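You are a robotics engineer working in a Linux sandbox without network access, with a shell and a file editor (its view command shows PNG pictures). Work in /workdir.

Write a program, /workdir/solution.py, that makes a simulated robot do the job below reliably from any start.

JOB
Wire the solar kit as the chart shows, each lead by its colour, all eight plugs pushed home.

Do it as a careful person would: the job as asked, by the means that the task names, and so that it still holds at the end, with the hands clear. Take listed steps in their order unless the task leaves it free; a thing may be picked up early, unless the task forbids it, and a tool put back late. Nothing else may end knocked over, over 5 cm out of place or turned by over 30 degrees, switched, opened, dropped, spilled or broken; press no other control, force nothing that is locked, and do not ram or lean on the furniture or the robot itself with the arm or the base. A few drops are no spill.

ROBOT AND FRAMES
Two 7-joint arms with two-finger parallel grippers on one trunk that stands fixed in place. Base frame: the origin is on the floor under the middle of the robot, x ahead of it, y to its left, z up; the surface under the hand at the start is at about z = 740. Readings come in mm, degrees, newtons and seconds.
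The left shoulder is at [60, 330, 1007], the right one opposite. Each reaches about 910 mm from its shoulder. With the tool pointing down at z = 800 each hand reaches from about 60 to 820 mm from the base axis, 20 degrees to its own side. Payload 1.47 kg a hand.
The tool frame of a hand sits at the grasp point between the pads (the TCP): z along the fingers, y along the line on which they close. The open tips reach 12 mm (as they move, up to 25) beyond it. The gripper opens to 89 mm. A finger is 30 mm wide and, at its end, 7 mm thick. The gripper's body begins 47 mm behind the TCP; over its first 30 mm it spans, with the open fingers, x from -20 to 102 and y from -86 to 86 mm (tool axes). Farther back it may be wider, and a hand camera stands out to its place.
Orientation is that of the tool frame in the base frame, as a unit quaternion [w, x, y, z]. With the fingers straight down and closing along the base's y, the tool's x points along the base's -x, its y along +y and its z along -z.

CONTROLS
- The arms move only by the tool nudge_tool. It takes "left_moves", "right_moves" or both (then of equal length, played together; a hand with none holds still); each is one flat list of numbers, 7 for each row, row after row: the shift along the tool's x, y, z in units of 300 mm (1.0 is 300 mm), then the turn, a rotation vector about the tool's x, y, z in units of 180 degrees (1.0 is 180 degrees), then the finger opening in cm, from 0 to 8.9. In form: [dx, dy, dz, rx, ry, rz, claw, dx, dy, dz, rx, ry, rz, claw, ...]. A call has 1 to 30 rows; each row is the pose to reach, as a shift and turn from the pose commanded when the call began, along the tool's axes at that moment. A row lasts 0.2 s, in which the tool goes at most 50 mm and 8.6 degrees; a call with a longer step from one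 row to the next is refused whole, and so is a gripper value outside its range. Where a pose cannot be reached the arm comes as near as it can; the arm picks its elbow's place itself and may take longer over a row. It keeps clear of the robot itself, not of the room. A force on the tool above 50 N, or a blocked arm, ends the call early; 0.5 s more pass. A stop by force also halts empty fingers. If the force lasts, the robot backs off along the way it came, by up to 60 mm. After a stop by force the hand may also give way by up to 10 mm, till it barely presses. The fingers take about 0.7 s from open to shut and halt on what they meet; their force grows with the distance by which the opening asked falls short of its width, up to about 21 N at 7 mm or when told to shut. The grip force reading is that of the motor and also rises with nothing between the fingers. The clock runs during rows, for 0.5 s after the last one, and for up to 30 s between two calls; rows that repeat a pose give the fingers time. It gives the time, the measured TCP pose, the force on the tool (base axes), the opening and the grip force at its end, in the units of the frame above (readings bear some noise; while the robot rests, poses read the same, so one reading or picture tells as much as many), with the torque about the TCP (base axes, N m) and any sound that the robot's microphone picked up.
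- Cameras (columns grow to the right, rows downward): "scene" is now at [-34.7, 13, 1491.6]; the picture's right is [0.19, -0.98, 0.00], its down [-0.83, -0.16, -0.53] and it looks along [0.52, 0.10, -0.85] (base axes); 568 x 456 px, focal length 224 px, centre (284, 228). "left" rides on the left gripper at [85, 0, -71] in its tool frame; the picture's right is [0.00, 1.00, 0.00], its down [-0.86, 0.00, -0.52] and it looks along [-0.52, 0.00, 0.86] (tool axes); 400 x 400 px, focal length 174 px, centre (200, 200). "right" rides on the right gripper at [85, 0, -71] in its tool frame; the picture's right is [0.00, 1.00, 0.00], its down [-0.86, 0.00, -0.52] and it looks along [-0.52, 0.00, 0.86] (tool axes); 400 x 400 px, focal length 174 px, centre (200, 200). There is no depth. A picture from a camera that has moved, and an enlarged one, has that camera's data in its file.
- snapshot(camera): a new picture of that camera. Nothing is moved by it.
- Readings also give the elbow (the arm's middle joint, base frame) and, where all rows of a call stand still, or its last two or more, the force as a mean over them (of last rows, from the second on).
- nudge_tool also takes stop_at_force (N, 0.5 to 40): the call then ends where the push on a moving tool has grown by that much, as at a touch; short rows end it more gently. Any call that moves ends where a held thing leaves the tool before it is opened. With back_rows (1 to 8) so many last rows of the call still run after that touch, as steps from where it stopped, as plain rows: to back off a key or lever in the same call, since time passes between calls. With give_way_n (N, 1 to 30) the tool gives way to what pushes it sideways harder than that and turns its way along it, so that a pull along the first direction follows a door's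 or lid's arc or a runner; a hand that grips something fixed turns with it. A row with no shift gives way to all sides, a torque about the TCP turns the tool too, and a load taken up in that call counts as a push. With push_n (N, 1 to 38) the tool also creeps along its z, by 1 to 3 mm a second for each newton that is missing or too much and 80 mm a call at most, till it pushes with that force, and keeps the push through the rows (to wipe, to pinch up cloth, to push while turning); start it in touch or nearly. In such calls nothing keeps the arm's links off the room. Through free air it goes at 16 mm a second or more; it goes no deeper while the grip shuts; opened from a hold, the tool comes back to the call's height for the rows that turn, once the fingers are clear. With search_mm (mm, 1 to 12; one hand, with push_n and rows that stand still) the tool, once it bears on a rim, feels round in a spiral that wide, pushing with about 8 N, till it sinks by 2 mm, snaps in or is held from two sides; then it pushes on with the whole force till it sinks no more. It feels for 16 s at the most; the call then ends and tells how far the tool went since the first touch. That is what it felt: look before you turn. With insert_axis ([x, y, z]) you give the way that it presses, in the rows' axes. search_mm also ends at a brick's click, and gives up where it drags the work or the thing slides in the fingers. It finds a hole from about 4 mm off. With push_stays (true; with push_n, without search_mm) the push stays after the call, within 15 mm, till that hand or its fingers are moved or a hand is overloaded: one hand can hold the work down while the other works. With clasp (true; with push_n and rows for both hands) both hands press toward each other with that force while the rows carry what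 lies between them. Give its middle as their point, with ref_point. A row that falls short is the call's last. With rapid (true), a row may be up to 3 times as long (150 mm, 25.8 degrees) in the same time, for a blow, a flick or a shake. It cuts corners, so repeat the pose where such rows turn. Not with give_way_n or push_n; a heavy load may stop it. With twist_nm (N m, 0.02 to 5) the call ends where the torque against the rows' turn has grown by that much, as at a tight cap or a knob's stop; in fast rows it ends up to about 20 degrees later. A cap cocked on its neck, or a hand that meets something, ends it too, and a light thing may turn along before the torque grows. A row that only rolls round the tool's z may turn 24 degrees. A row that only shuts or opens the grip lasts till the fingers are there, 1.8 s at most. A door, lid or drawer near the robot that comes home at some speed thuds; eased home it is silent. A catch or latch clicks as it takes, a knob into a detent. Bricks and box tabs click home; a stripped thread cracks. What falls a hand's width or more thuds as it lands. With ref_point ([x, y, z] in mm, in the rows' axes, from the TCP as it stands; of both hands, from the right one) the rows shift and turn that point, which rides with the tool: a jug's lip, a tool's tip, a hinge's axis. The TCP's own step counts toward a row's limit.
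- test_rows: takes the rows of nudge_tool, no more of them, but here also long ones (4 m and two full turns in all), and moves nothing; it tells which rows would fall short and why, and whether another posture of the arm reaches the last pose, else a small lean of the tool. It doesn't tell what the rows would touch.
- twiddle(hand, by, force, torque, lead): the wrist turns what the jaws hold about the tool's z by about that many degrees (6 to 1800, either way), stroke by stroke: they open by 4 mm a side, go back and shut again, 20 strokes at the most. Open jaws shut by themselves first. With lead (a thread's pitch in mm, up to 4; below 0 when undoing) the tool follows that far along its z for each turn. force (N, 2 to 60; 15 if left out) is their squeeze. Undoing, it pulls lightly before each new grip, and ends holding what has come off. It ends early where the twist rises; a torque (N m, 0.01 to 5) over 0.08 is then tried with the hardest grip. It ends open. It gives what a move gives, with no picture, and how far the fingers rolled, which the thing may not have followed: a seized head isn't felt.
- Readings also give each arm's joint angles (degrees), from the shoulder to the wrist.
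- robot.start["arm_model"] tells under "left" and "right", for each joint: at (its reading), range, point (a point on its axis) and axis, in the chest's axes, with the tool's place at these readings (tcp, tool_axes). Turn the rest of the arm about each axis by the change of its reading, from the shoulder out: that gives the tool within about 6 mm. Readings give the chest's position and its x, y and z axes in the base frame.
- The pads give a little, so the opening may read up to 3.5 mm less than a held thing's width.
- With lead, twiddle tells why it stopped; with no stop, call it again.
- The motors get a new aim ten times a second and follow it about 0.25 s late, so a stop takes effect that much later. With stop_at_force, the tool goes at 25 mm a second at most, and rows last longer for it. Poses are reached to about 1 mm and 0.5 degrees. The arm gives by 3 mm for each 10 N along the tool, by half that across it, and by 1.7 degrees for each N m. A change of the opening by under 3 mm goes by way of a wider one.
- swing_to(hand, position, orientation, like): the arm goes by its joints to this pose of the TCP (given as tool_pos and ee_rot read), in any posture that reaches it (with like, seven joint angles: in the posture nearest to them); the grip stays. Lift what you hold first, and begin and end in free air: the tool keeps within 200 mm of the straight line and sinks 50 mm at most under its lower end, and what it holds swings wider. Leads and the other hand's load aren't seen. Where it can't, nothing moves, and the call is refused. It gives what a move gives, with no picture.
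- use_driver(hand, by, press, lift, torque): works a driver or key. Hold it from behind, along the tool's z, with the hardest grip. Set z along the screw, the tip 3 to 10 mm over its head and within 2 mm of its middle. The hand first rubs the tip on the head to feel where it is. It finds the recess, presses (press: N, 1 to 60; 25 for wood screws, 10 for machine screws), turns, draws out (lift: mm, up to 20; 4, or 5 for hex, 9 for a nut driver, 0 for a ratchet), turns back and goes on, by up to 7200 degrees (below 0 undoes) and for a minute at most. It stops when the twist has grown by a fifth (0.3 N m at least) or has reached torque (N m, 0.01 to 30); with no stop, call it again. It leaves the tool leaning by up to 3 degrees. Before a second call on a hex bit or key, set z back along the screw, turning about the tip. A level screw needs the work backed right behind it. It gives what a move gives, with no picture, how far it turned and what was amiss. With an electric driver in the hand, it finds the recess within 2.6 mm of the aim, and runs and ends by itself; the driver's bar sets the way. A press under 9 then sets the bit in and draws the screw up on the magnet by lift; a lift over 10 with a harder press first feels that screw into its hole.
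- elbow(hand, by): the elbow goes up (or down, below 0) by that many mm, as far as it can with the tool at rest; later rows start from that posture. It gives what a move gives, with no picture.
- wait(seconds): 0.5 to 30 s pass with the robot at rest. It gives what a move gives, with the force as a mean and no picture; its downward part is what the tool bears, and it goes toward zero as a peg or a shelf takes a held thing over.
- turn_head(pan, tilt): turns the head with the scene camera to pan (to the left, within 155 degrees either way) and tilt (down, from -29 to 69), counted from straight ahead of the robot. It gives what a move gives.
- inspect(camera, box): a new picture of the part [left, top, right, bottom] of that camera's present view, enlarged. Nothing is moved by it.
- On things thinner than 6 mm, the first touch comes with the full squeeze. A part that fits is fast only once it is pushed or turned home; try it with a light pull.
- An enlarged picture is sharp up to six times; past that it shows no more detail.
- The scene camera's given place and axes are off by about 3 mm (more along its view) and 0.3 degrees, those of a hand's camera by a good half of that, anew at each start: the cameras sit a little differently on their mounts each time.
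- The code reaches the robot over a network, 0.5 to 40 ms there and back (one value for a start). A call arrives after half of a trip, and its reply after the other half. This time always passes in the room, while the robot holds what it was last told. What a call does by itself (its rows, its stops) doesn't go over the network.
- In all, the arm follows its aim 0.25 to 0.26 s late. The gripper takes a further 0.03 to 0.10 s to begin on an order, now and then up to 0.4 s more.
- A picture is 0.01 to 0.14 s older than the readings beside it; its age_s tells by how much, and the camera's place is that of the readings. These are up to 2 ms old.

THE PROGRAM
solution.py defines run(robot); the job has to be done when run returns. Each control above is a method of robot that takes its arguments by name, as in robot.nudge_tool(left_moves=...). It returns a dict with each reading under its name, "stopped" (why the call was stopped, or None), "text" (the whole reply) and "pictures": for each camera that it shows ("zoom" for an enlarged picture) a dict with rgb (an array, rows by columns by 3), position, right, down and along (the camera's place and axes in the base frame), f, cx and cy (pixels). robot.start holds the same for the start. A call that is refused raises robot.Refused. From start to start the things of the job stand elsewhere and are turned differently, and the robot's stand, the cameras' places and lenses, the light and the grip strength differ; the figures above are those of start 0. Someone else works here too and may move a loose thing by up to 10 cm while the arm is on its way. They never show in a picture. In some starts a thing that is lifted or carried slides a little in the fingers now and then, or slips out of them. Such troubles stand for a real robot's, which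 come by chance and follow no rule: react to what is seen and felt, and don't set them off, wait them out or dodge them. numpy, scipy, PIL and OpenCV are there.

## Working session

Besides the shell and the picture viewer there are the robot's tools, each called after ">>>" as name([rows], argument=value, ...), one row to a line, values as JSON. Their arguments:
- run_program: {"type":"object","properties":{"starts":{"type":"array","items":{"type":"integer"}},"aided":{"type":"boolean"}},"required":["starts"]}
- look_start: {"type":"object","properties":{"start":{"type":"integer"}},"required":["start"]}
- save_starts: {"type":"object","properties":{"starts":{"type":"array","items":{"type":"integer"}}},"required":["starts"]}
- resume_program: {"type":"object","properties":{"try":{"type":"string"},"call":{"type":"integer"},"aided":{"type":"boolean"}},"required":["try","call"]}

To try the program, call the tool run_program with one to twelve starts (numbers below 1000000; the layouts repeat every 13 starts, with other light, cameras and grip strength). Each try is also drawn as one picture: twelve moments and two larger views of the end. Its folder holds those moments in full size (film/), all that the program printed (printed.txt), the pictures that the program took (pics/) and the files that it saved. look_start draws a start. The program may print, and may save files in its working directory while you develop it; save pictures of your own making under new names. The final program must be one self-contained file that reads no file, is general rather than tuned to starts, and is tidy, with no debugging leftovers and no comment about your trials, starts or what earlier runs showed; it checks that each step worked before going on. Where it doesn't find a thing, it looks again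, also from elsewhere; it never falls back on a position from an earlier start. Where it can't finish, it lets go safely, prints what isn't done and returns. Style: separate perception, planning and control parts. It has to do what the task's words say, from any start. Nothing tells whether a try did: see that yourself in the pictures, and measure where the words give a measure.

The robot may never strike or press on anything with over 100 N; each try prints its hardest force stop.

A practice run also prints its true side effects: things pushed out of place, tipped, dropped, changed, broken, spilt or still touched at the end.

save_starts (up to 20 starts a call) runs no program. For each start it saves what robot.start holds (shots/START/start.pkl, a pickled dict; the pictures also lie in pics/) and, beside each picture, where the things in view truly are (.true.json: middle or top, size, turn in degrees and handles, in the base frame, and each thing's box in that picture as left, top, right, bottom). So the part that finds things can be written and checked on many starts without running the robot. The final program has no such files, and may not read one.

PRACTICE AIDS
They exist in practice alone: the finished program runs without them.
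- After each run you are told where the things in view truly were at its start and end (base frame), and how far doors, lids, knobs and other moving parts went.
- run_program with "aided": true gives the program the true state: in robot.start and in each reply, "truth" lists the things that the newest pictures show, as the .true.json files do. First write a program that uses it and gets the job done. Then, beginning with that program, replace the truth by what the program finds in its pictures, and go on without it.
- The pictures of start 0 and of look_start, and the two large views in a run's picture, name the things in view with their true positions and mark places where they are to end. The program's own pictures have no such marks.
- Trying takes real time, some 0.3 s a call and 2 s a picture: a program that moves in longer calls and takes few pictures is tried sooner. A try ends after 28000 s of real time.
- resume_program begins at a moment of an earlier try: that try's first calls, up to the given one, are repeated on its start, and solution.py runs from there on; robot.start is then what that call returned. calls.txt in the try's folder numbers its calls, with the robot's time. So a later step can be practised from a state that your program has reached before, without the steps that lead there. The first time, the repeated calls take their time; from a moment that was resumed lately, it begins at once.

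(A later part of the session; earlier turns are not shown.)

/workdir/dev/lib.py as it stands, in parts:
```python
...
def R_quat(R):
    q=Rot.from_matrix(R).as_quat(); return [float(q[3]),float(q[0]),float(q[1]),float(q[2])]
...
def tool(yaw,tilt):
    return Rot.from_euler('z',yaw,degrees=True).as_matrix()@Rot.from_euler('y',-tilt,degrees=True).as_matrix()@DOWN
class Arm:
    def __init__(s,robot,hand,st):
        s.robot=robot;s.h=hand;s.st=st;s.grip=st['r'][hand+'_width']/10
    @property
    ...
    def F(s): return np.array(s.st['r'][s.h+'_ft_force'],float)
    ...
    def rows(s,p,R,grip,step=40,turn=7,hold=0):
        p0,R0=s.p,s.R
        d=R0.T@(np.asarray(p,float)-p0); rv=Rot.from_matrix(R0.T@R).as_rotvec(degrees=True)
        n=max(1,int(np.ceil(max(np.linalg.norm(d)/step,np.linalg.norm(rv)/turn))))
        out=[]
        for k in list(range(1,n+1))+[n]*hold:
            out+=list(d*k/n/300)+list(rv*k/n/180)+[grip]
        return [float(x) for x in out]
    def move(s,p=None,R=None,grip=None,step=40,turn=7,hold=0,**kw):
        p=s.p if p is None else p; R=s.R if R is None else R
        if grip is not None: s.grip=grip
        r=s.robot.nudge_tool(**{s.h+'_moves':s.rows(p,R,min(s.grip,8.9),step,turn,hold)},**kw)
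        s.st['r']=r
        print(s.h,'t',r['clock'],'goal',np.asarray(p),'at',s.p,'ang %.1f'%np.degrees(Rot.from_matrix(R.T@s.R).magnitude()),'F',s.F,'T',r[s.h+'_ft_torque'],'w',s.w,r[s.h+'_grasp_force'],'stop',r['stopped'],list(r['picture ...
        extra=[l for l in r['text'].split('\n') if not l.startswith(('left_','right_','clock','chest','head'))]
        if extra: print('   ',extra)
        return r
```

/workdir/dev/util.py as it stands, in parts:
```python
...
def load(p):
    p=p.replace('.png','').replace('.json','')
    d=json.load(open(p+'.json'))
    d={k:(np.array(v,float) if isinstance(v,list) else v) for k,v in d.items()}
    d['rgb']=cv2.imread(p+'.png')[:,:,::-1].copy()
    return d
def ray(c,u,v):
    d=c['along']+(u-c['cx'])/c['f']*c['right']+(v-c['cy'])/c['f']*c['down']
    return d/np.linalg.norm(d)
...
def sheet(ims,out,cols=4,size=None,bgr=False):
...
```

View /workdir/v.png

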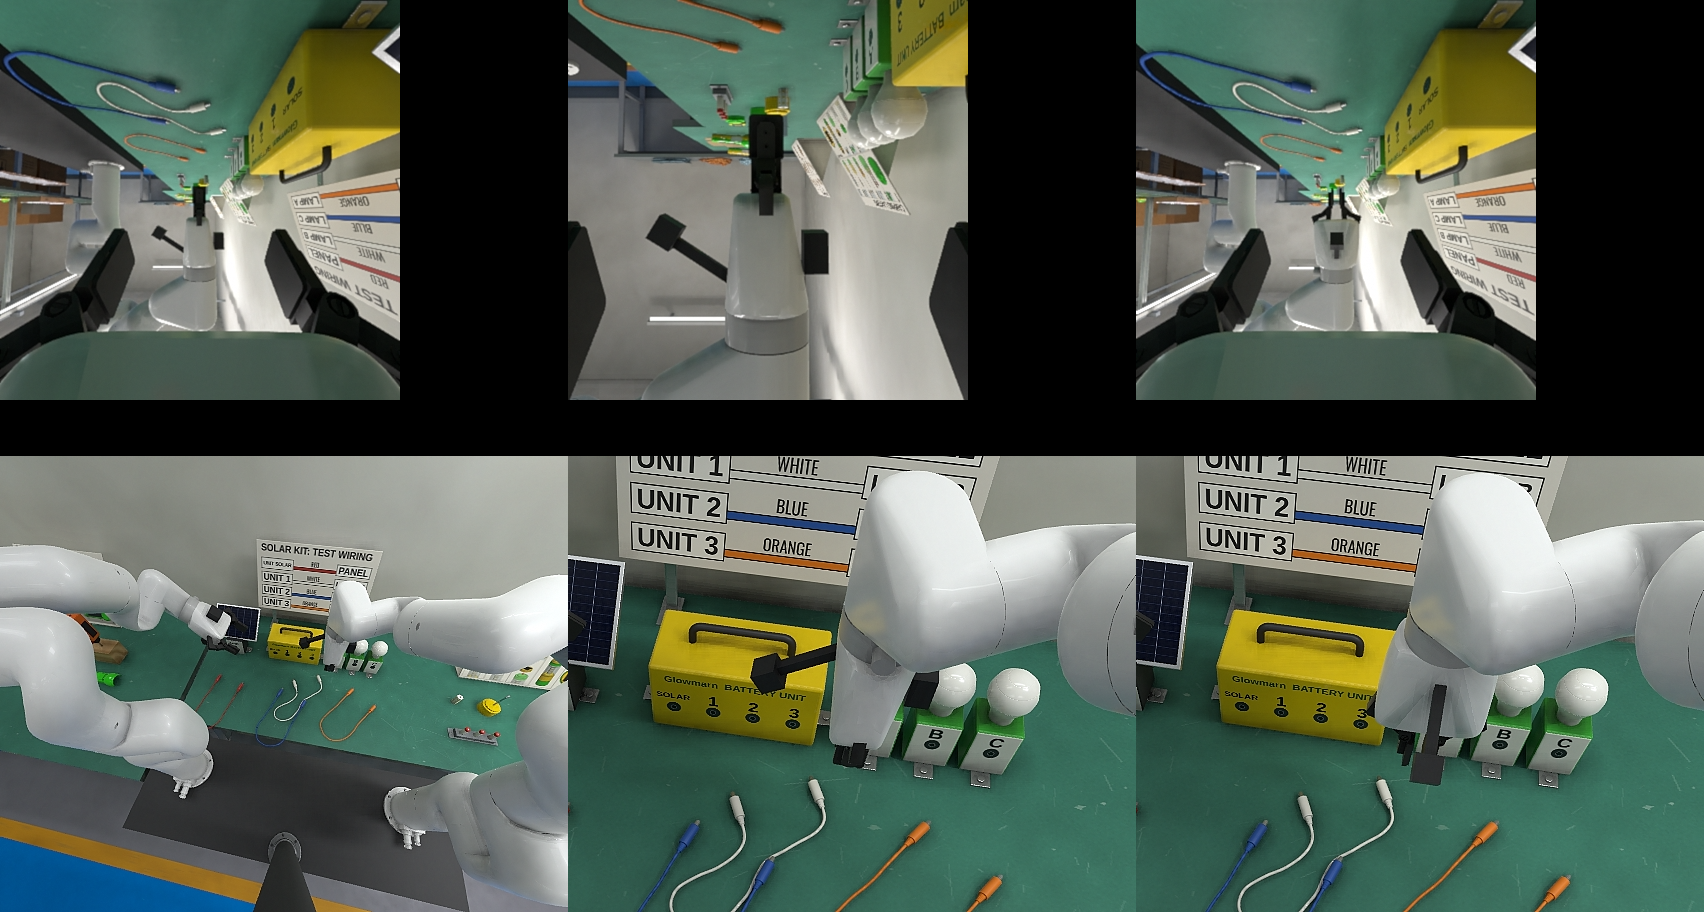

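```bash
cd /workdir/dev; python3 -c "
from util import *
np.set_printoptions(precision=1,suppress=True)
c=load('../runs/004_start0/pics/025_zoom')
def ony(u,v,y):
    d=ray(c,u,v); return c['position']+d*(y-c['position'][1])/d[1]-[429,-49.4,896.3]
for n,u,v,y in [('box low front',828,230,-35),('box hi front',828,273,-35),('box low rear',803,230,-35),('body low front',791,196,0),('body low rear',737,196,0),('flange front',807,315,-49),('tip f',781,116,-37),('tip r',751,116,-37),('cam',647,235,-35),('cam',665,214,-35)]: print(n,ony(u-568,v,y))
im=cv2.resize(c['rgb'][90:330,60:300],None,fx=4,fy=4,interpolation=cv2.INTER_CUBIC)
im=(255*(im/255.)**0.6).astype(np.uint8)
sheet([im],'../v.png',1)
"
```

```text
box low front [56.4 14.4 79. ]
box hi front [ 56.   14.4 116.7]
box low rear [34.1 14.4 78.9]
body low front [21.6 49.4 47.4]
body low rear [-22.4  49.4  47.4]
flange front [ 38.4   0.4 157.2]
tip f [ 14.9  12.4 -23.7]
tip r [-12.5  12.4 -23.7]
cam [-104.7   14.4   83.2]
cam [-89.   14.4  64.7]
```

View /workdir/v.png

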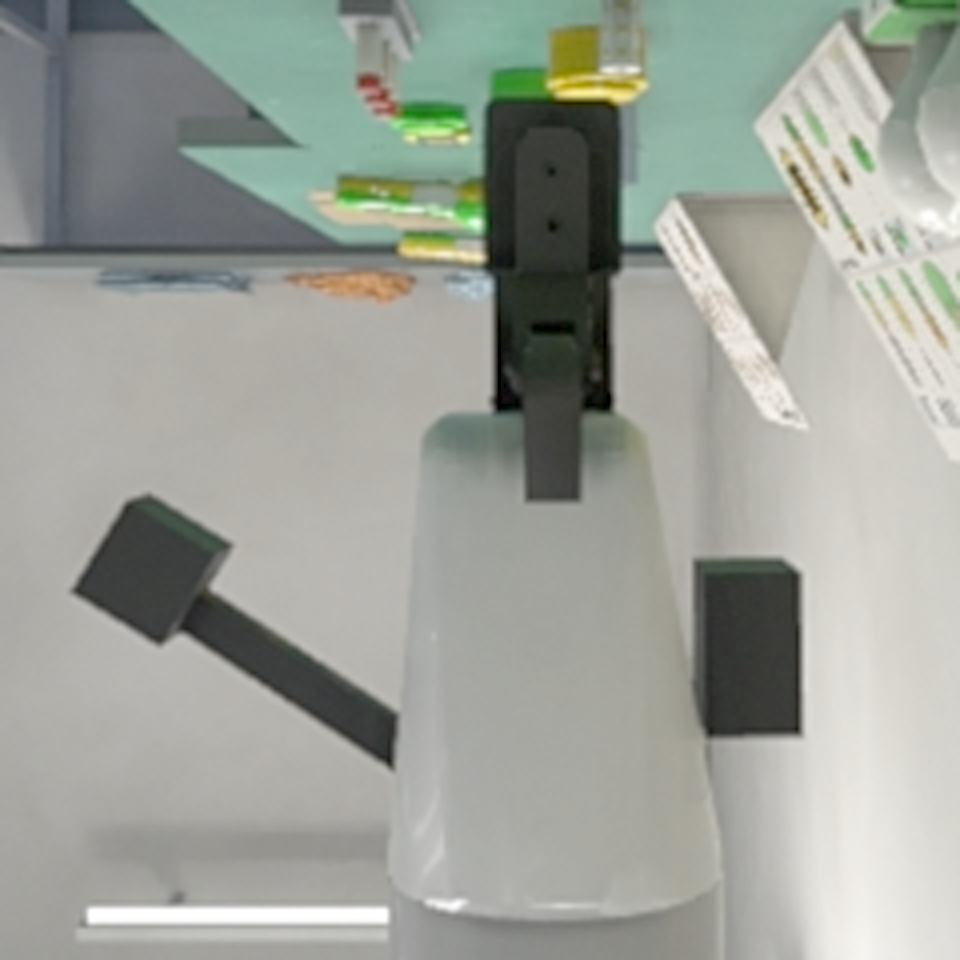

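```bash
cd /workdir; cat dev/lib.py > solution.py; cat >> solution.py <<'E'
def run(robot):
    st={'r':robot.start}
    L=Arm(robot,'left',st);A=Arm(robot,'right',st)
    L.move([330,450,1050])
    r=robot.swing_to(hand='left',position=[470,130,850],orientation=R_quat(tool(-90,40)));st['r']=r
    print(r['text'])
    th=18;c,s=np.cos(np.radians(th)),np.sin(np.radians(th))
    yaw=-35;d=np.array([np.cos(np.radians(yaw)),np.sin(np.radians(yaw)),0])
    back=3+15*c+25*s
    p=np.array([433,-156,0.])+d*(14-back);p[2]=740+25*c+15*s+0.5
    R=tool(yaw,th)
    A.move(p+[0,0,100],R,3.0,hold=2)
    A.move(p+[0,0,20],R,3.0,hold=2)
    A.move(p,R,3.0,step=5,hold=2)
    robot.inspect(camera='right',box=[160,170,240,250])
    A.move(p,R,0.0,hold=4)
    robot.inspect(camera='right',box=[160,170,240,250])
    dz=A.p[2]-746
    A.move(p+[0,0,40],R,step=15,hold=2)
    robot.inspect(camera='right',box=[160,170,240,250])
    R=tool(0,th)
    q=np.array([540-back,-90,779+dz])
    A.move(q-[25,0,0],R,step=20,hold=3)
    A.move(q-[25,0,0],R,step=20,hold=3)
    robot.snapshot(camera='right')
    robot.inspect(camera='right',box=[160,180,240,260])
    r=robot.snapshot(camera='left')
    cam=r['pictures']['left'];v=np.array([505,-90,785])-cam['position'];u=cam['cx']+cam['f']*(v@cam['right'])/(v@cam['along']);w=cam['cy']+cam['f']*(v@cam['down'])/(v@cam['along'])
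    box=[int(u-35),int(w-35),int(u+35),int(w+35)]
    robot.inspect(camera='left',box=box)
    A.move(q-[13,0,0],R,step=3,hold=3)
    robot.inspect(camera='right',box=[160,180,240,260])
    robot.inspect(camera='left',box=box)
    for k in range(14):
        A.move(A.p+[1.2,0,0],R,step=1,hold=2)
        if A.F[0]<-20: break
    robot.inspect(camera='right',box=[160,180,240,260])
    robot.inspect(camera='left',box=box)
    robot.snapshot(camera='left')
    robot.snapshot(camera='scene')
E
```

```text
(no output)
```

>>> run_program(starts=[0], aided=true)

```text
start 0: the program ran to its end; ended at 39 s after 37 calls; force stops 0; side effects: kit orange lead a is still touched; picture: runs/005_start0/film.png
truly, at the start (base frame, mm): red lead middle [266.0, 344.0, 742.0]; red plug middle [397.0, 364.0, 746.0], turned -103.0 degrees; red plug middle [374.0, 267.0, 746.0], turned -103.0 degrees; white lead middle [345.0, 42.0, 742.0]; white plug middle [427.0, 60.0, 746.0], turned -66.0 degrees; white plug middle [468.0, -31.0, 746.0], turned -66.0 degrees; blue lead middle [247.0, 101.0, 742.0]; blue plug middle [379.0, 110.0, 746.0], turned -109.0 degrees; blue plug middle [347.0, 15.0, 746.0], turned -109.0 degrees; orange lead middle [304.0, -126.0, 742.0]; orange plug middle [433.0, -156.0, 746.0], turned -125.0 degrees; orange plug middle [375.0, -238.0, 746.0], turned -125.0 degrees
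truly, at the end (base frame, mm): red lead middle [266.0, 344.0, 742.0]; white lead middle [345.0, 42.0, 742.0]; white plug middle [427.0, 60.0, 746.0], turned -66.0 degrees; white plug middle [468.0, -31.0, 746.0], turned -66.0 degrees; blue lead middle [247.0, 101.0, 742.0]; blue plug middle [379.0, 110.0, 746.0], turned -109.0 degrees; blue plug middle [347.0, 15.0, 746.0], turned -109.0 degrees; orange lead middle [349.0, -111.0, 746.0]; orange plug middle [519.0, -90.0, 777.0], turned -91.0 degrees; orange plug middle [375.0, -238.0, 746.0], turned -125.0 degrees
.3 -89.8 801.7] ang 0.4 F [-6.  -0.8  0.6] T [0.03, 0.12, -0.03] w 12.0 20.8 stop None [] J [24.2, 15.6, 4.2, 132.7, -31.0, 18.5, -123.5] elb [176.2, -274.1, 1274.9]
    ["right joints allow a turn about the tool's z of: [360.0, -60.0]"]
right t 30.0 goal [506.5 -89.8 801.7] at [505.2 -89.8 801.1] ang 0.2 F [-7.6 -0.7  0.5] T [-0.01, 0.18, 0.0] w 12.0 21.3 stop None [] J [24.6, 15.7, 3.6, 133.0, -32.1, 17.9, -122.6] elb [176.2, -274.1, 1274.9]
    ["right joints allow a turn about the tool's z of: [360.0, -60.0]"]
right t 31.3 goal [506.4 -89.8 801.1] at [505.6 -90.  799.6] ang 0.2 F [-8.5  0.5  0.5] T [-0.02, 0.16, 0.0] w 12.0 21.0 stop None [] J [24.6, 15.9, 3.7, 132.8, -32.1, 17.9, -122.7] elb [178.9, -270.5, 1273.3]
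    ["right joints allow a turn about the tool's z of: [360.0, -60.0]"]
right t 32.6 goal [506.8 -90.  799.6] at [505.8 -89.8 798.6] ang 0.3 F [-9.6 -0.9 -0.5] T [0.0, 0.22, -0.01] w 12.0 21.2 stop None [] J [24.4, 16.1, 3.7, 132.9, -31.9, 17.4, -122.5] elb [178.9, -270.5, 1273.3]
    ["right joints allow a turn about the tool's z of: [360.0, -60.0]"]
right t 34.0 goal [507.  -89.8 798.6] at [506.6 -89.7 798.1] ang 0.3 F [-9.9 -0.1 -1.6] T [0.02, 0.24, -0.01] w 12.0 21.3 stop None [] J [24.3, 16.3, 3.9, 132.5, -31.7, 17.9, -123.0] elb [180.3, -272.5, 1273.6]
    ["right joints allow a turn about the tool's z of: [360.0, -60.0]"]
right t 35.3 goal [507.8 -89.7 798.1] at [509.4 -89.8 799.8] ang 0.5 F [-8.  -1.   0.7] T [-0.04, 0.14, 0.0] w 12.0 20.8 stop None [] J [24.7, 16.3, 3.2, 132.5, -32.9, 17.3, -122.1] elb [180.3, -272.5, 1273.6]
    ["right joints allow a turn about the tool's z of: [360.0, -60.0]"]
right t 36.6 goal [510.6 -89.8 799.8] at [509.9 -89.8 800.1] ang 0.3 F [-9.5  1.  -0.3] T [0.0, 0.17, -0.01] w 12.0 21.0 stop None [] J [23.9, 16.4, 4.1, 132.2, -31.3, 17.8, -123.5] elb [181.8, -272.5, 1271.5]
    ["right joints allow a turn about the tool's z of: [360.0, -60.0]"]
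right t 38.0 goal [511.1 -89.8 800.1] at [510.5 -89.6 799.7] ang 0.6 F [-12.1   0.    0.4] T [0.0, 0.2, 0.02] w 12.0 20.8 stop None [] J [24.0, 16.6, 4.2, 131.6, -31.3, 18.8, -123.8] elb [182.3, -274.4, 1274.3]
    ["right joints allow a turn about the tool's z of: [360.0, -60.0]"]
right t 39.3 goal [511.7 -89.6 799.7] at [510.7 -89.8 798.9] ang 0.2 F [-12.   -1.1   0.2] T [0.01, 0.24, -0.03] w 12.0 20.9 stop None [] J [24.1, 16.7, 3.8, 132.0, -31.9, 17.8, -123.0] elb [182.3, -274.4, 1274.3]
    ["right joints allow a turn about the tool's z of: [360.0, -60.0]"]
```

```bash
cd /workdir; grep -v "joints allow" runs/005_start0/printed.txt | grep -v '^\(left_\|right_\|chest\|head\|clock\)'| cut -c1-150; cd dev; python3 -c "
from util import *
fs=sorted(glob.glob('../runs/005_start0/pics/*.png'))[3:]
print(fs)
sheet(fs[:12],'../v.png',4)
"
```

```text
left t 1.6 goal [ 330  450 1050] at [ 330.1  448.7 1051.2] ang 0.1 F [0.2 0.8 0.7] T [-0.01, -0.03, 0.0] w 88.7 0.0 stop None [] J [54.8, -65.5, -43.5
right t 8.5 goal [ 424.   -149.7   868.91] at [ 423.5 -148.7  867.6] ang 0.4 F [0.6 0.1 0.3] T [-0.04, 0.0, 0.01] w 29.8 0.0 stop None [] J [34.1, -6.
right t 9.9 goal [ 424.   -149.7   788.91] at [ 425.9 -147.8  789.2] ang 0.4 F [ 1.1 -0.1  0. ] T [0.02, 0.03, 0.01] w 29.8 0.1 stop None [] J [32.4, 
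right t 11.8 goal [ 424.   -149.7   768.91] at [ 421.8 -152.4  770.2] ang 0.4 F [-0.3 -0.2  0. ] T [-0.01, -0.02, -0.01] w 29.8 0.1 stop None [] J [32
right t 13.3 goal [ 424.   -149.7   768.91] at [ 424.9 -149.4  769.9] ang 0.4 F [-0.8 -0.5  2.5] T [-0.01, 0.04, 0.03] w 12.0 21.3 stop None [] J [32.
right t 14.9 goal [ 424.   -149.7   808.91] at [ 423.2 -150.8  808.5] ang 0.3 F [-0.1 -1.1 -0.7] T [0.0, 0.02, -0.01] w 12.0 21.1 stop None [] J [31.7
right t 17.3 goal [490.01 -90.   802.9 ] at [490.7 -89.2 801.9] ang 0.3 F [ 0.2 -0.7 -0.3] T [0.0, 0.0, 0.03] w 12.0 20.7 stop None [] J [25.8, 13.7, 
right t 18.6 goal [490.01 -90.   802.9 ] at [490.5 -90.2 803.2] ang 0.5 F [-0.6  0.2  1. ] T [0.01, -0.01, 0.0] w 12.0 21.1 stop None [] J [25.0, 13.5
right t 20.6 goal [502.01 -90.   802.9 ] at [501.6 -90.2 803. ] ang 0.3 F [ 0.5 -1.  -0.7] T [-0.03, 0.03, 0.0] w 12.0 21.3 stop None [] J [24.8, 14.8
right t 22.0 goal [502.8 -90.2 803. ] at [502.4 -90.  802.9] ang 0.6 F [-0.2 -0.3  0.7] T [0.0, 0.01, 0.04] w 12.0 20.6 stop None [] J [25.0, 15.0, 3.
right t 23.3 goal [503.6 -90.  802.9] at [503.6 -89.3 803.2] ang 0.3 F [-0.4  0.5  0. ] T [0.0, -0.01, -0.02] w 12.0 21.2 stop None [] J [24.7, 15.1, 
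right t 24.7 goal [504.8 -89.3 803.2] at [504.5 -89.1 802.2] ang 0.3 F [ 0.7 -0.3 -0.3] T [-0.01, -0.02, -0.02] w 12.0 20.9 stop None [] J [24.7, 15.4
right t 26.0 goal [505.7 -89.1 802.2] at [505.  -89.8 801.9] ang 0.3 F [-2.8  1.1  0. ] T [0.02, 0.06, 0.02] w 12.0 20.8 stop None [] J [24.4, 15.5, 3
right t 27.3 goal [506.2 -89.8 801.9] at [505.3 -90.  801.9] ang 0.8 F [-5.3  0.2  0.8] T [-0.03, 0.08, 0.01] w 12.0 20.8 stop None [] J [24.3, 15.6, 
right t 28.7 goal [506.5 -90.  801.9] at [505.3 -89.8 801.7] ang 0.4 F [-6.  -0.8  0.6] T [0.03, 0.12, -0.03] w 12.0 20.8 stop None [] J [24.2, 15.6, 
right t 30.0 goal [506.5 -89.8 801.7] at [505.2 -89.8 801.1] ang 0.2 F [-7.6 -0.7  0.5] T [-0.01, 0.18, 0.0] w 12.0 21.3 stop None [] J [24.6, 15.7, 3
right t 31.3 goal [506.4 -89.8 801.1] at [505.6 -90.  799.6] ang 0.2 F [-8.5  0.5  0.5] T [-0.02, 0.16, 0.0] w 12.0 21.0 stop None [] J [24.6, 15.9, 3
right t 32.6 goal [506.8 -90.  799.6] at [505.8 -89.8 798.6] ang 0.3 F [-9.6 -0.9 -0.5] T [0.0, 0.22, -0.01] w 12.0 21.2 stop None [] J [24.4, 16.1, 3
right t 34.0 goal [507.  -89.8 798.6] at [506.6 -89.7 798.1] ang 0.3 F [-9.9 -0.1 -1.6] T [0.02, 0.24, -0.01] w 12.0 21.3 stop None [] J [24.3, 16.3, 
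right t 35.3 goal [507.8 -89.7 798.1] at [509.4 -89.8 799.8] ang 0.5 F [-8.  -1.   0.7] T [-0.04, 0.14, 0.0] w 12.0 20.8 stop None [] J [24.7, 16.3, 3
right t 36.6 goal [510.6 -89.8 799.8] at [509.9 -89.8 800.1] ang 0.3 F [-9.5  1.  -0.3] T [0.0, 0.17, -0.01] w 12.0 21.0 stop None [] J [23.9, 16.4, 4
right t 38.0 goal [511.1 -89.8 800.1] at [510.5 -89.6 799.7] ang 0.6 F [-12.1   0.    0.4] T [0.0, 0.2, 0.02] w 12.0 20.8 stop None [] J [24.0, 16.6, 
right t 39.3 goal [511.7 -89.6 799.7] at [510.7 -89.8 798.9] ang 0.2 F [-12.   -1.1   0.2] T [0.01, 0.24, -0.03] w 12.0 20.9 stop None [] J [24.1, 16.
['../runs/005_start0/pics/008_zoom.png', '../runs/005_start0/pics/010_zoom.png', '../runs/005_start0/pics/012_zoom.png', '../runs/005_start0/pics/016_right.png', '../runs/005_start0/pics/017_zoom.png', '../runs/005_start0/pics/018_left.png', '../runs/005_start0/pics/019_zoom.png', '../runs/005_start0/pics/021_zoom.png', '../runs/005_start0/pics/022_zoom.png', '../runs/005_start0/pics/041_zoom.png', '../runs/005_start0/pics/042_zoom.png', '../runs/005_start0/pics/043_left.png', '../runs/005_start0/pics/044_scene.png']
```

View /workdir/v.png

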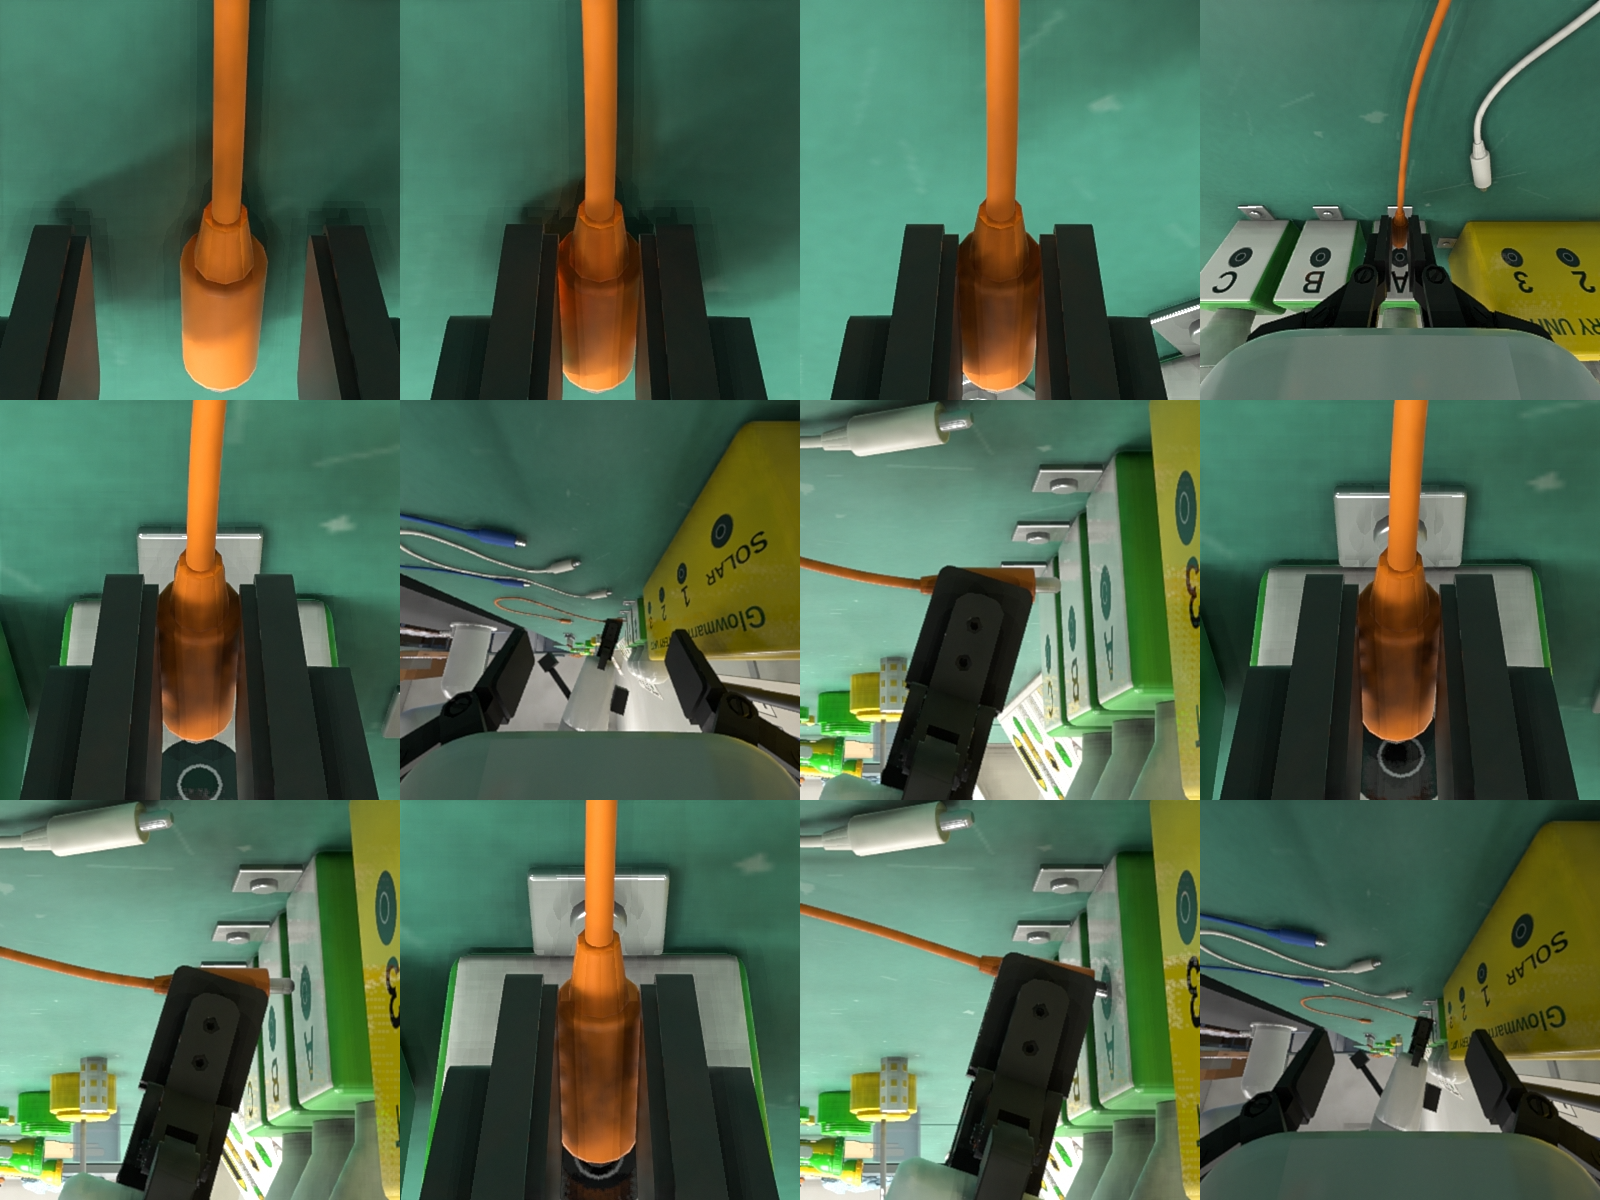

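```bash
cd /workdir/dev; python3 -c "
from util import *
np.set_printoptions(precision=1,suppress=True)
P='../runs/005_start0/pics/'
a=load(P+'022_zoom');b=load(P+'042_zoom')
ims=[cv2.resize(c['rgb'][130:250,150:350],None,fx=6,fy=6,interpolation=cv2.INTER_CUBIC) for c in (a,b)]
ims=[(255*(im/255.)**0.7).astype(np.uint8) for im in ims]
sheet(ims,'../v.png',1)
"
```

```text
(no output)
```

View /workdir/v.png

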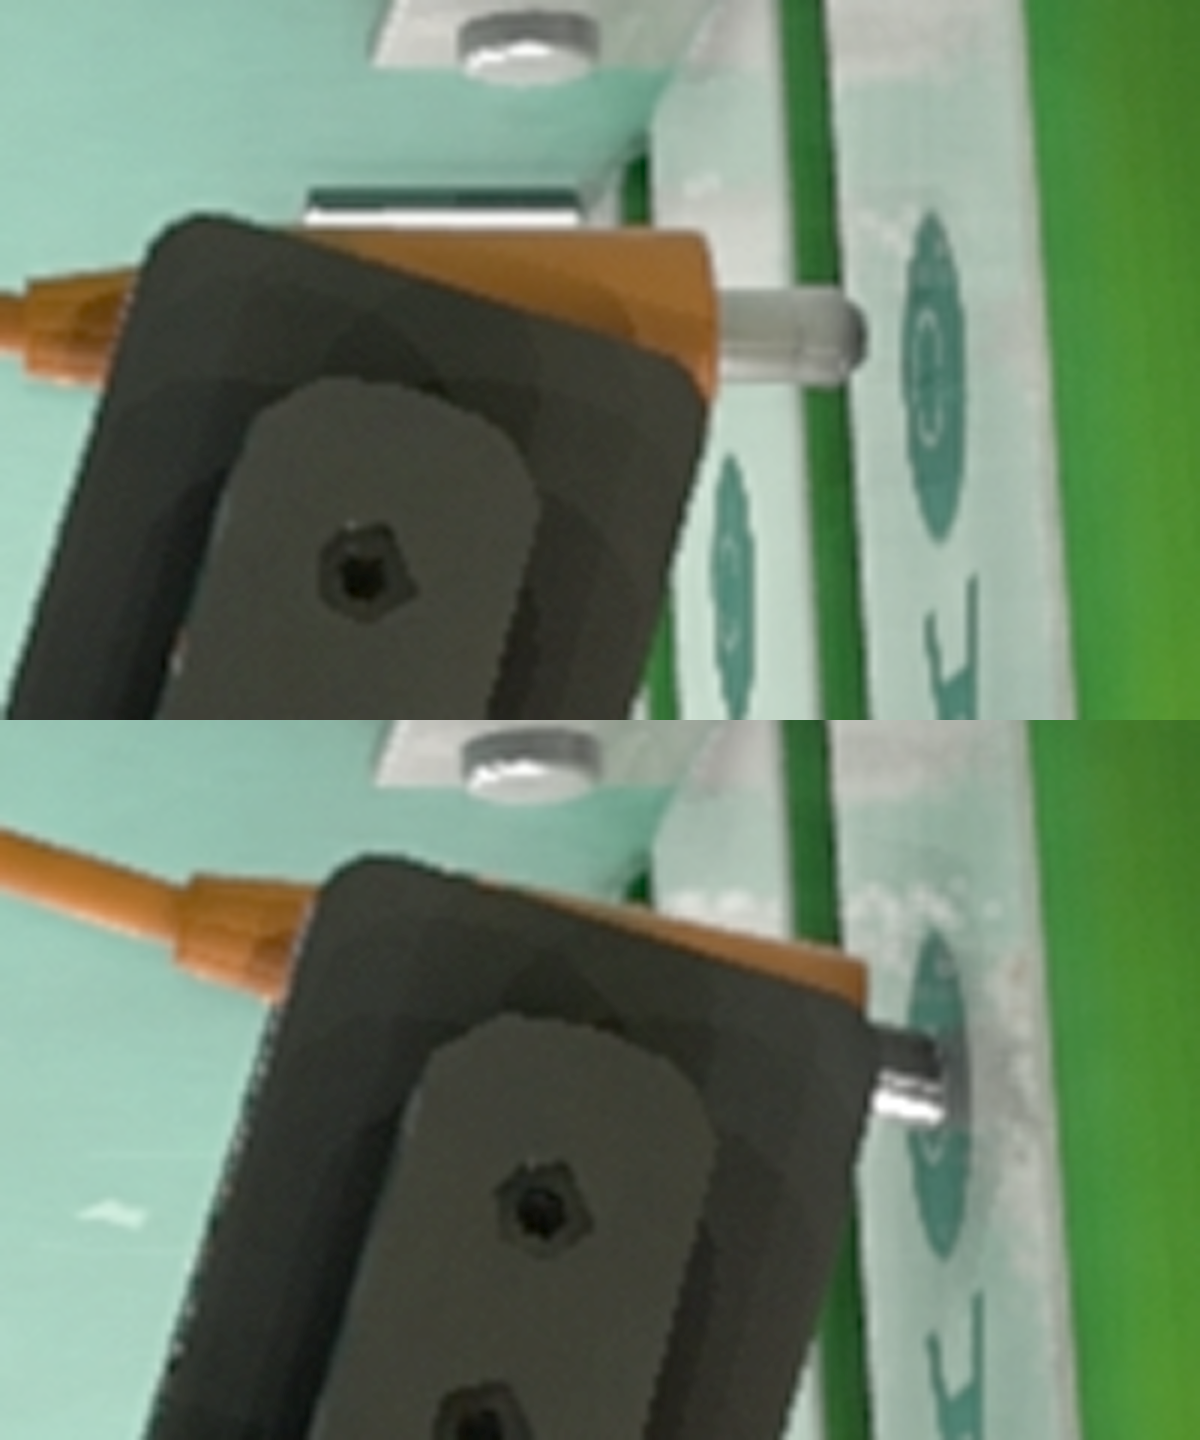

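```bash
cd /workdir; python3 - <<'E'
s=open('dev/lib.py').read()
s=s.replace("s.grip=st['r'][hand+'_width']/10","s.grip=st['r'][hand+'_width']/10;s.sync()\n    def sync(s): s.cp,s.cR=s.p,s.R")
s=s.replace("p0,R0=s.p,s.R","p0,R0=s.cp,s.cR")
s=s.replace("p=s.p if p is None else p; R=s.R if R is None else R","p=s.cp if p is None else np.array(p,float); R=s.cR if R is None else R")
s=s.replace("        s.st['r']=r\n","        s.st['r']=r\n        s.cp,s.cR=p,R\n        if r['stopped'] or 'out of reach' in r['text'] or 'push_n' in kw: s.sync()\n")
s=s.replace("'at',s.p,","'err',s.p-p,").replace(",list(r['pictures']),'J',r[s.h+'_joint angles'],'elb',r[s.h+'_elbow'])",",'J',np.round(r[s.h+'_joint angles']).astype(int))")
s=s.replace("'chest','head'))]","'chest','head')) and 'joints allow' not in l]")
s+='''    def wait(s,t=0.5):
        r=s.robot.wait(seconds=t);s.st['r']=r
        print('   wait err',s.p-s.cp,'rot',Rot.from_matrix(s.R@s.cR.T).as_rotvec(degrees=True),'F',s.F)
'''
open('dev/lib.py','w').write(s)
E
cat dev/lib.py > solution.py; cat >> solution.py <<'E'
def run(robot):
    st={'r':robot.start}
    L=Arm(robot,'left',st);A=Arm(robot,'right',st)
    L.move([330,450,1050])
    r=robot.swing_to(hand='left',position=[470,130,850],orientation=R_quat(tool(-90,40)));st['r']=r
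    th=16;c,s=np.cos(np.radians(th)),np.sin(np.radians(th))
    yaw=-35;d=np.array([np.cos(np.radians(yaw)),np.sin(np.radians(yaw)),0])
    back=4+15*c+25*s
    p=np.array([433,-156,0.])+d*(14-back);p[2]=740+25*c+15*s+0.3
    R=tool(yaw,th)
    A.move(p+[0,0,100],R,3.0);A.wait();A.wait(1)
    A.move(p+[0,0,20],R,3.0);A.wait();A.wait(1)
    A.move(p,R,3.0,step=5);A.wait();A.wait(1)
    robot.inspect(camera='right',box=[160,180,240,260])
    A.move(p,R,0.0,hold=4)
    robot.inspect(camera='right',box=[160,180,240,260])
    dz=A.p[2]-746
    A.move(p+[0,0,40],R,step=15,hold=2)
    R=tool(0,th)
    q=np.array([540-back,-90,780.5+dz])
    A.move(q-[25,0,0],R,step=20);A.wait();A.wait(1)
    robot.inspect(camera='right',box=[160,180,240,260])
    r=robot.snapshot(camera='left')
    cam=r['pictures']['left'];v=np.array([520,-90,785])-cam['position'];u=cam['cx']+cam['f']*(v@cam['right'])/(v@cam['along']);w=cam['cy']+cam['f']*(v@cam['down'])/(v@cam['along'])
    box=[int(u-33),int(w-33),int(u+33),int(w+33)]
    A.move(q-[13,0,0],R,step=3);A.wait()
    A.move(A.cp+(q-[13,0,0]-A.p),R,step=3);A.wait()
    robot.inspect(camera='right',box=[160,180,240,260])
    robot.inspect(camera='left',box=box)
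    for k in range(22):
        A.move(A.cp+[1.0,0,0],R,step=1,hold=1)
        if A.F[0]<-22: break
    robot.inspect(camera='right',box=[160,180,240,260])
    robot.inspect(camera='left',box=box)
    robot.inspect(camera='left',box=[180,220,280,320])
    for k in range(16):
        A.move(A.cp-[1.0,0,0],R,step=1,hold=1)
        if A.F[0]>4: break
    A.move(grip=3.0,hold=3)
    A.move(A.cp+[-20,0,30])
    robot.inspect(camera='left',box=box)
    robot.inspect(camera='right',box=[160,180,240,260])
E
```

```text
(no output)
```

>>> run_program(starts=[0], aided=true)

```text
start 0: the program ran to its end; ended at 67 s after 69 calls; force stops 0; side effects: none; picture: runs/006_start0/film.png
truly, at the start (base frame, mm): red lead middle [266.0, 344.0, 742.0]; red plug middle [397.0, 364.0, 746.0], turned -103.0 degrees; red plug middle [374.0, 267.0, 746.0], turned -103.0 degrees; white lead middle [345.0, 42.0, 742.0]; white plug middle [427.0, 60.0, 746.0], turned -66.0 degrees; white plug middle [468.0, -31.0, 746.0], turned -66.0 degrees; blue lead middle [247.0, 101.0, 742.0]; blue plug middle [379.0, 110.0, 746.0], turned -109.0 degrees; blue plug middle [347.0, 15.0, 746.0], turned -109.0 degrees; orange lead middle [304.0, -126.0, 742.0]; orange plug middle [433.0, -156.0, 746.0], turned -125.0 degrees; orange plug middle [375.0, -238.0, 746.0], turned -125.0 degrees
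truly, at the end (base frame, mm): red lead middle [266.0, 344.0, 742.0]; red plug middle [374.0, 267.0, 746.0], turned -103.0 degrees; white lead middle [345.0, 42.0, 742.0]; white plug middle [427.0, 60.0, 746.0], turned -66.0 degrees; white plug middle [468.0, -31.0, 746.0], turned -66.0 degrees; blue lead middle [247.0, 101.0, 742.0]; blue plug middle [379.0, 110.0, 746.0], turned -109.0 degrees; blue plug middle [347.0, 15.0, 746.0], turned -109.0 degrees; orange lead middle [351.0, -111.0, 751.0]; orange plug middle [523.0, -90.0, 782.0], turned -89.0 degrees; orange plug middle [375.0, -238.0, 746.0], turned -125.0 degrees
, 0.0] w 11.9 20.9 stop None J [  24   18    4  130  -24   22 -131]
right t 53.5 goal [520.88 -90.5  803.2 ] err [-6.98  0.6  -3.7 ] ang 1.3 F [-11.2   1.2  -0.1] T [-0.03, 0.37, 0.01] w 11.9 21.0 stop None J [  24   18    4  130  -24   22 -131]
right t 54.4 goal [519.88 -90.5  803.2 ] err [-5.98  0.5  -3.7 ] ang 1.1 F [-10.1   2.2  -1.8] T [0.07, 0.39, 0.05] w 11.9 21.1 stop None J [  24   17    4  130  -24   22 -131]
right t 55.4 goal [518.88 -90.5  803.2 ] err [-4.98  0.6  -3.8 ] ang 1.1 F [-9.   0.2 -1.1] T [0.0, 0.32, 0.04] w 11.9 20.5 stop None J [  24   17    4  130  -24   21 -131]
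right t 56.3 goal [517.88 -90.5  803.2 ] err [-3.98  0.5  -3.8 ] ang 1.1 F [-5.5  3.2 -3.9] T [0.06, 0.32, 0.07] w 11.9 20.9 stop None J [  24   17    4  130  -24   21 -131]
right t 57.2 goal [516.88 -90.5  803.2 ] err [-3.08  0.5  -3.7 ] ang 1.0 F [-3.7  2.4 -4.7] T [0.04, 0.3, 0.1] w 11.9 20.7 stop None J [  24   17    4  130  -24   21 -131]
right t 58.1 goal [515.88 -90.5  803.2 ] err [-2.18  0.5  -3.7 ] ang 0.8 F [-1.2  3.3 -3.4] T [0.03, 0.27, 0.08] w 11.9 21.1 stop None J [  24   17    4  130  -24   21 -130]
right t 59.1 goal [514.88 -90.5  803.2 ] err [-1.18  0.5  -3.7 ] ang 0.8 F [-2.8  2.  -3.9] T [0.08, 0.26, 0.08] w 11.9 20.8 stop None J [  24   17    4  130  -24   21 -130]
right t 60.0 goal [513.88 -90.5  803.2 ] err [-0.58  0.6  -2.6 ] ang 0.5 F [ 0.8  3.4 -5.7] T [0.07, 0.19, 0.12] w 11.6 21.3 stop None J [  25   17    4  130  -24   20 -130]
right t 60.9 goal [512.88 -90.5  803.2 ] err [ 0.22  0.6  -1.9 ] ang 0.2 F [ 0.6  2.3 -4.6] T [0.05, 0.12, 0.04] w 11.8 21.1 stop None J [  25   17    4  130  -25   20 -130]
right t 61.9 goal [511.88 -90.5  803.2 ] err [ 0.92  0.5  -0.7 ] ang 0.2 F [ 2.8  1.3 -3.1] T [0.01, 0.02, 0.05] w 11.8 20.8 stop None J [  25   17    3  131  -25   20 -129]
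right t 62.8 goal [510.88 -90.5  803.2 ] err [1.62 0.5  0.3 ] ang 0.2 F [ 3.6  1.6 -2.3] T [-0.01, 0.03, 0.03] w 11.8 20.7 stop None J [  25   16    3  131  -25   20 -129]
right t 63.7 goal [509.88 -90.5  803.2 ] err [2.32 0.2  0.9 ] ang 0.3 F [ 4.9  2.3 -3.1] T [0.01, -0.05, 0.05] w 11.8 20.7 stop None J [  25   16    3  131  -25   20 -129]
right t 65.9 goal [509.88 -90.5  803.2 ] err [2.32 0.2  0.9 ] ang 0.3 F [-0.1  0.7  0.3] T [0.0, -0.01, 0.01] w 30.1 0.1 stop None J [  25   16    3  131  -26   20 -129]
right t 66.6 goal [489.88 -90.5  833.2 ] err [-1.58 -1.6  -1.1 ] ang 0.2 F [-0.2  0.4 -0.6] T [-0.02, 0.0, -0.02] w 30.1 0.1 stop None J [  25    9    5  135  -23   23 -130]
```

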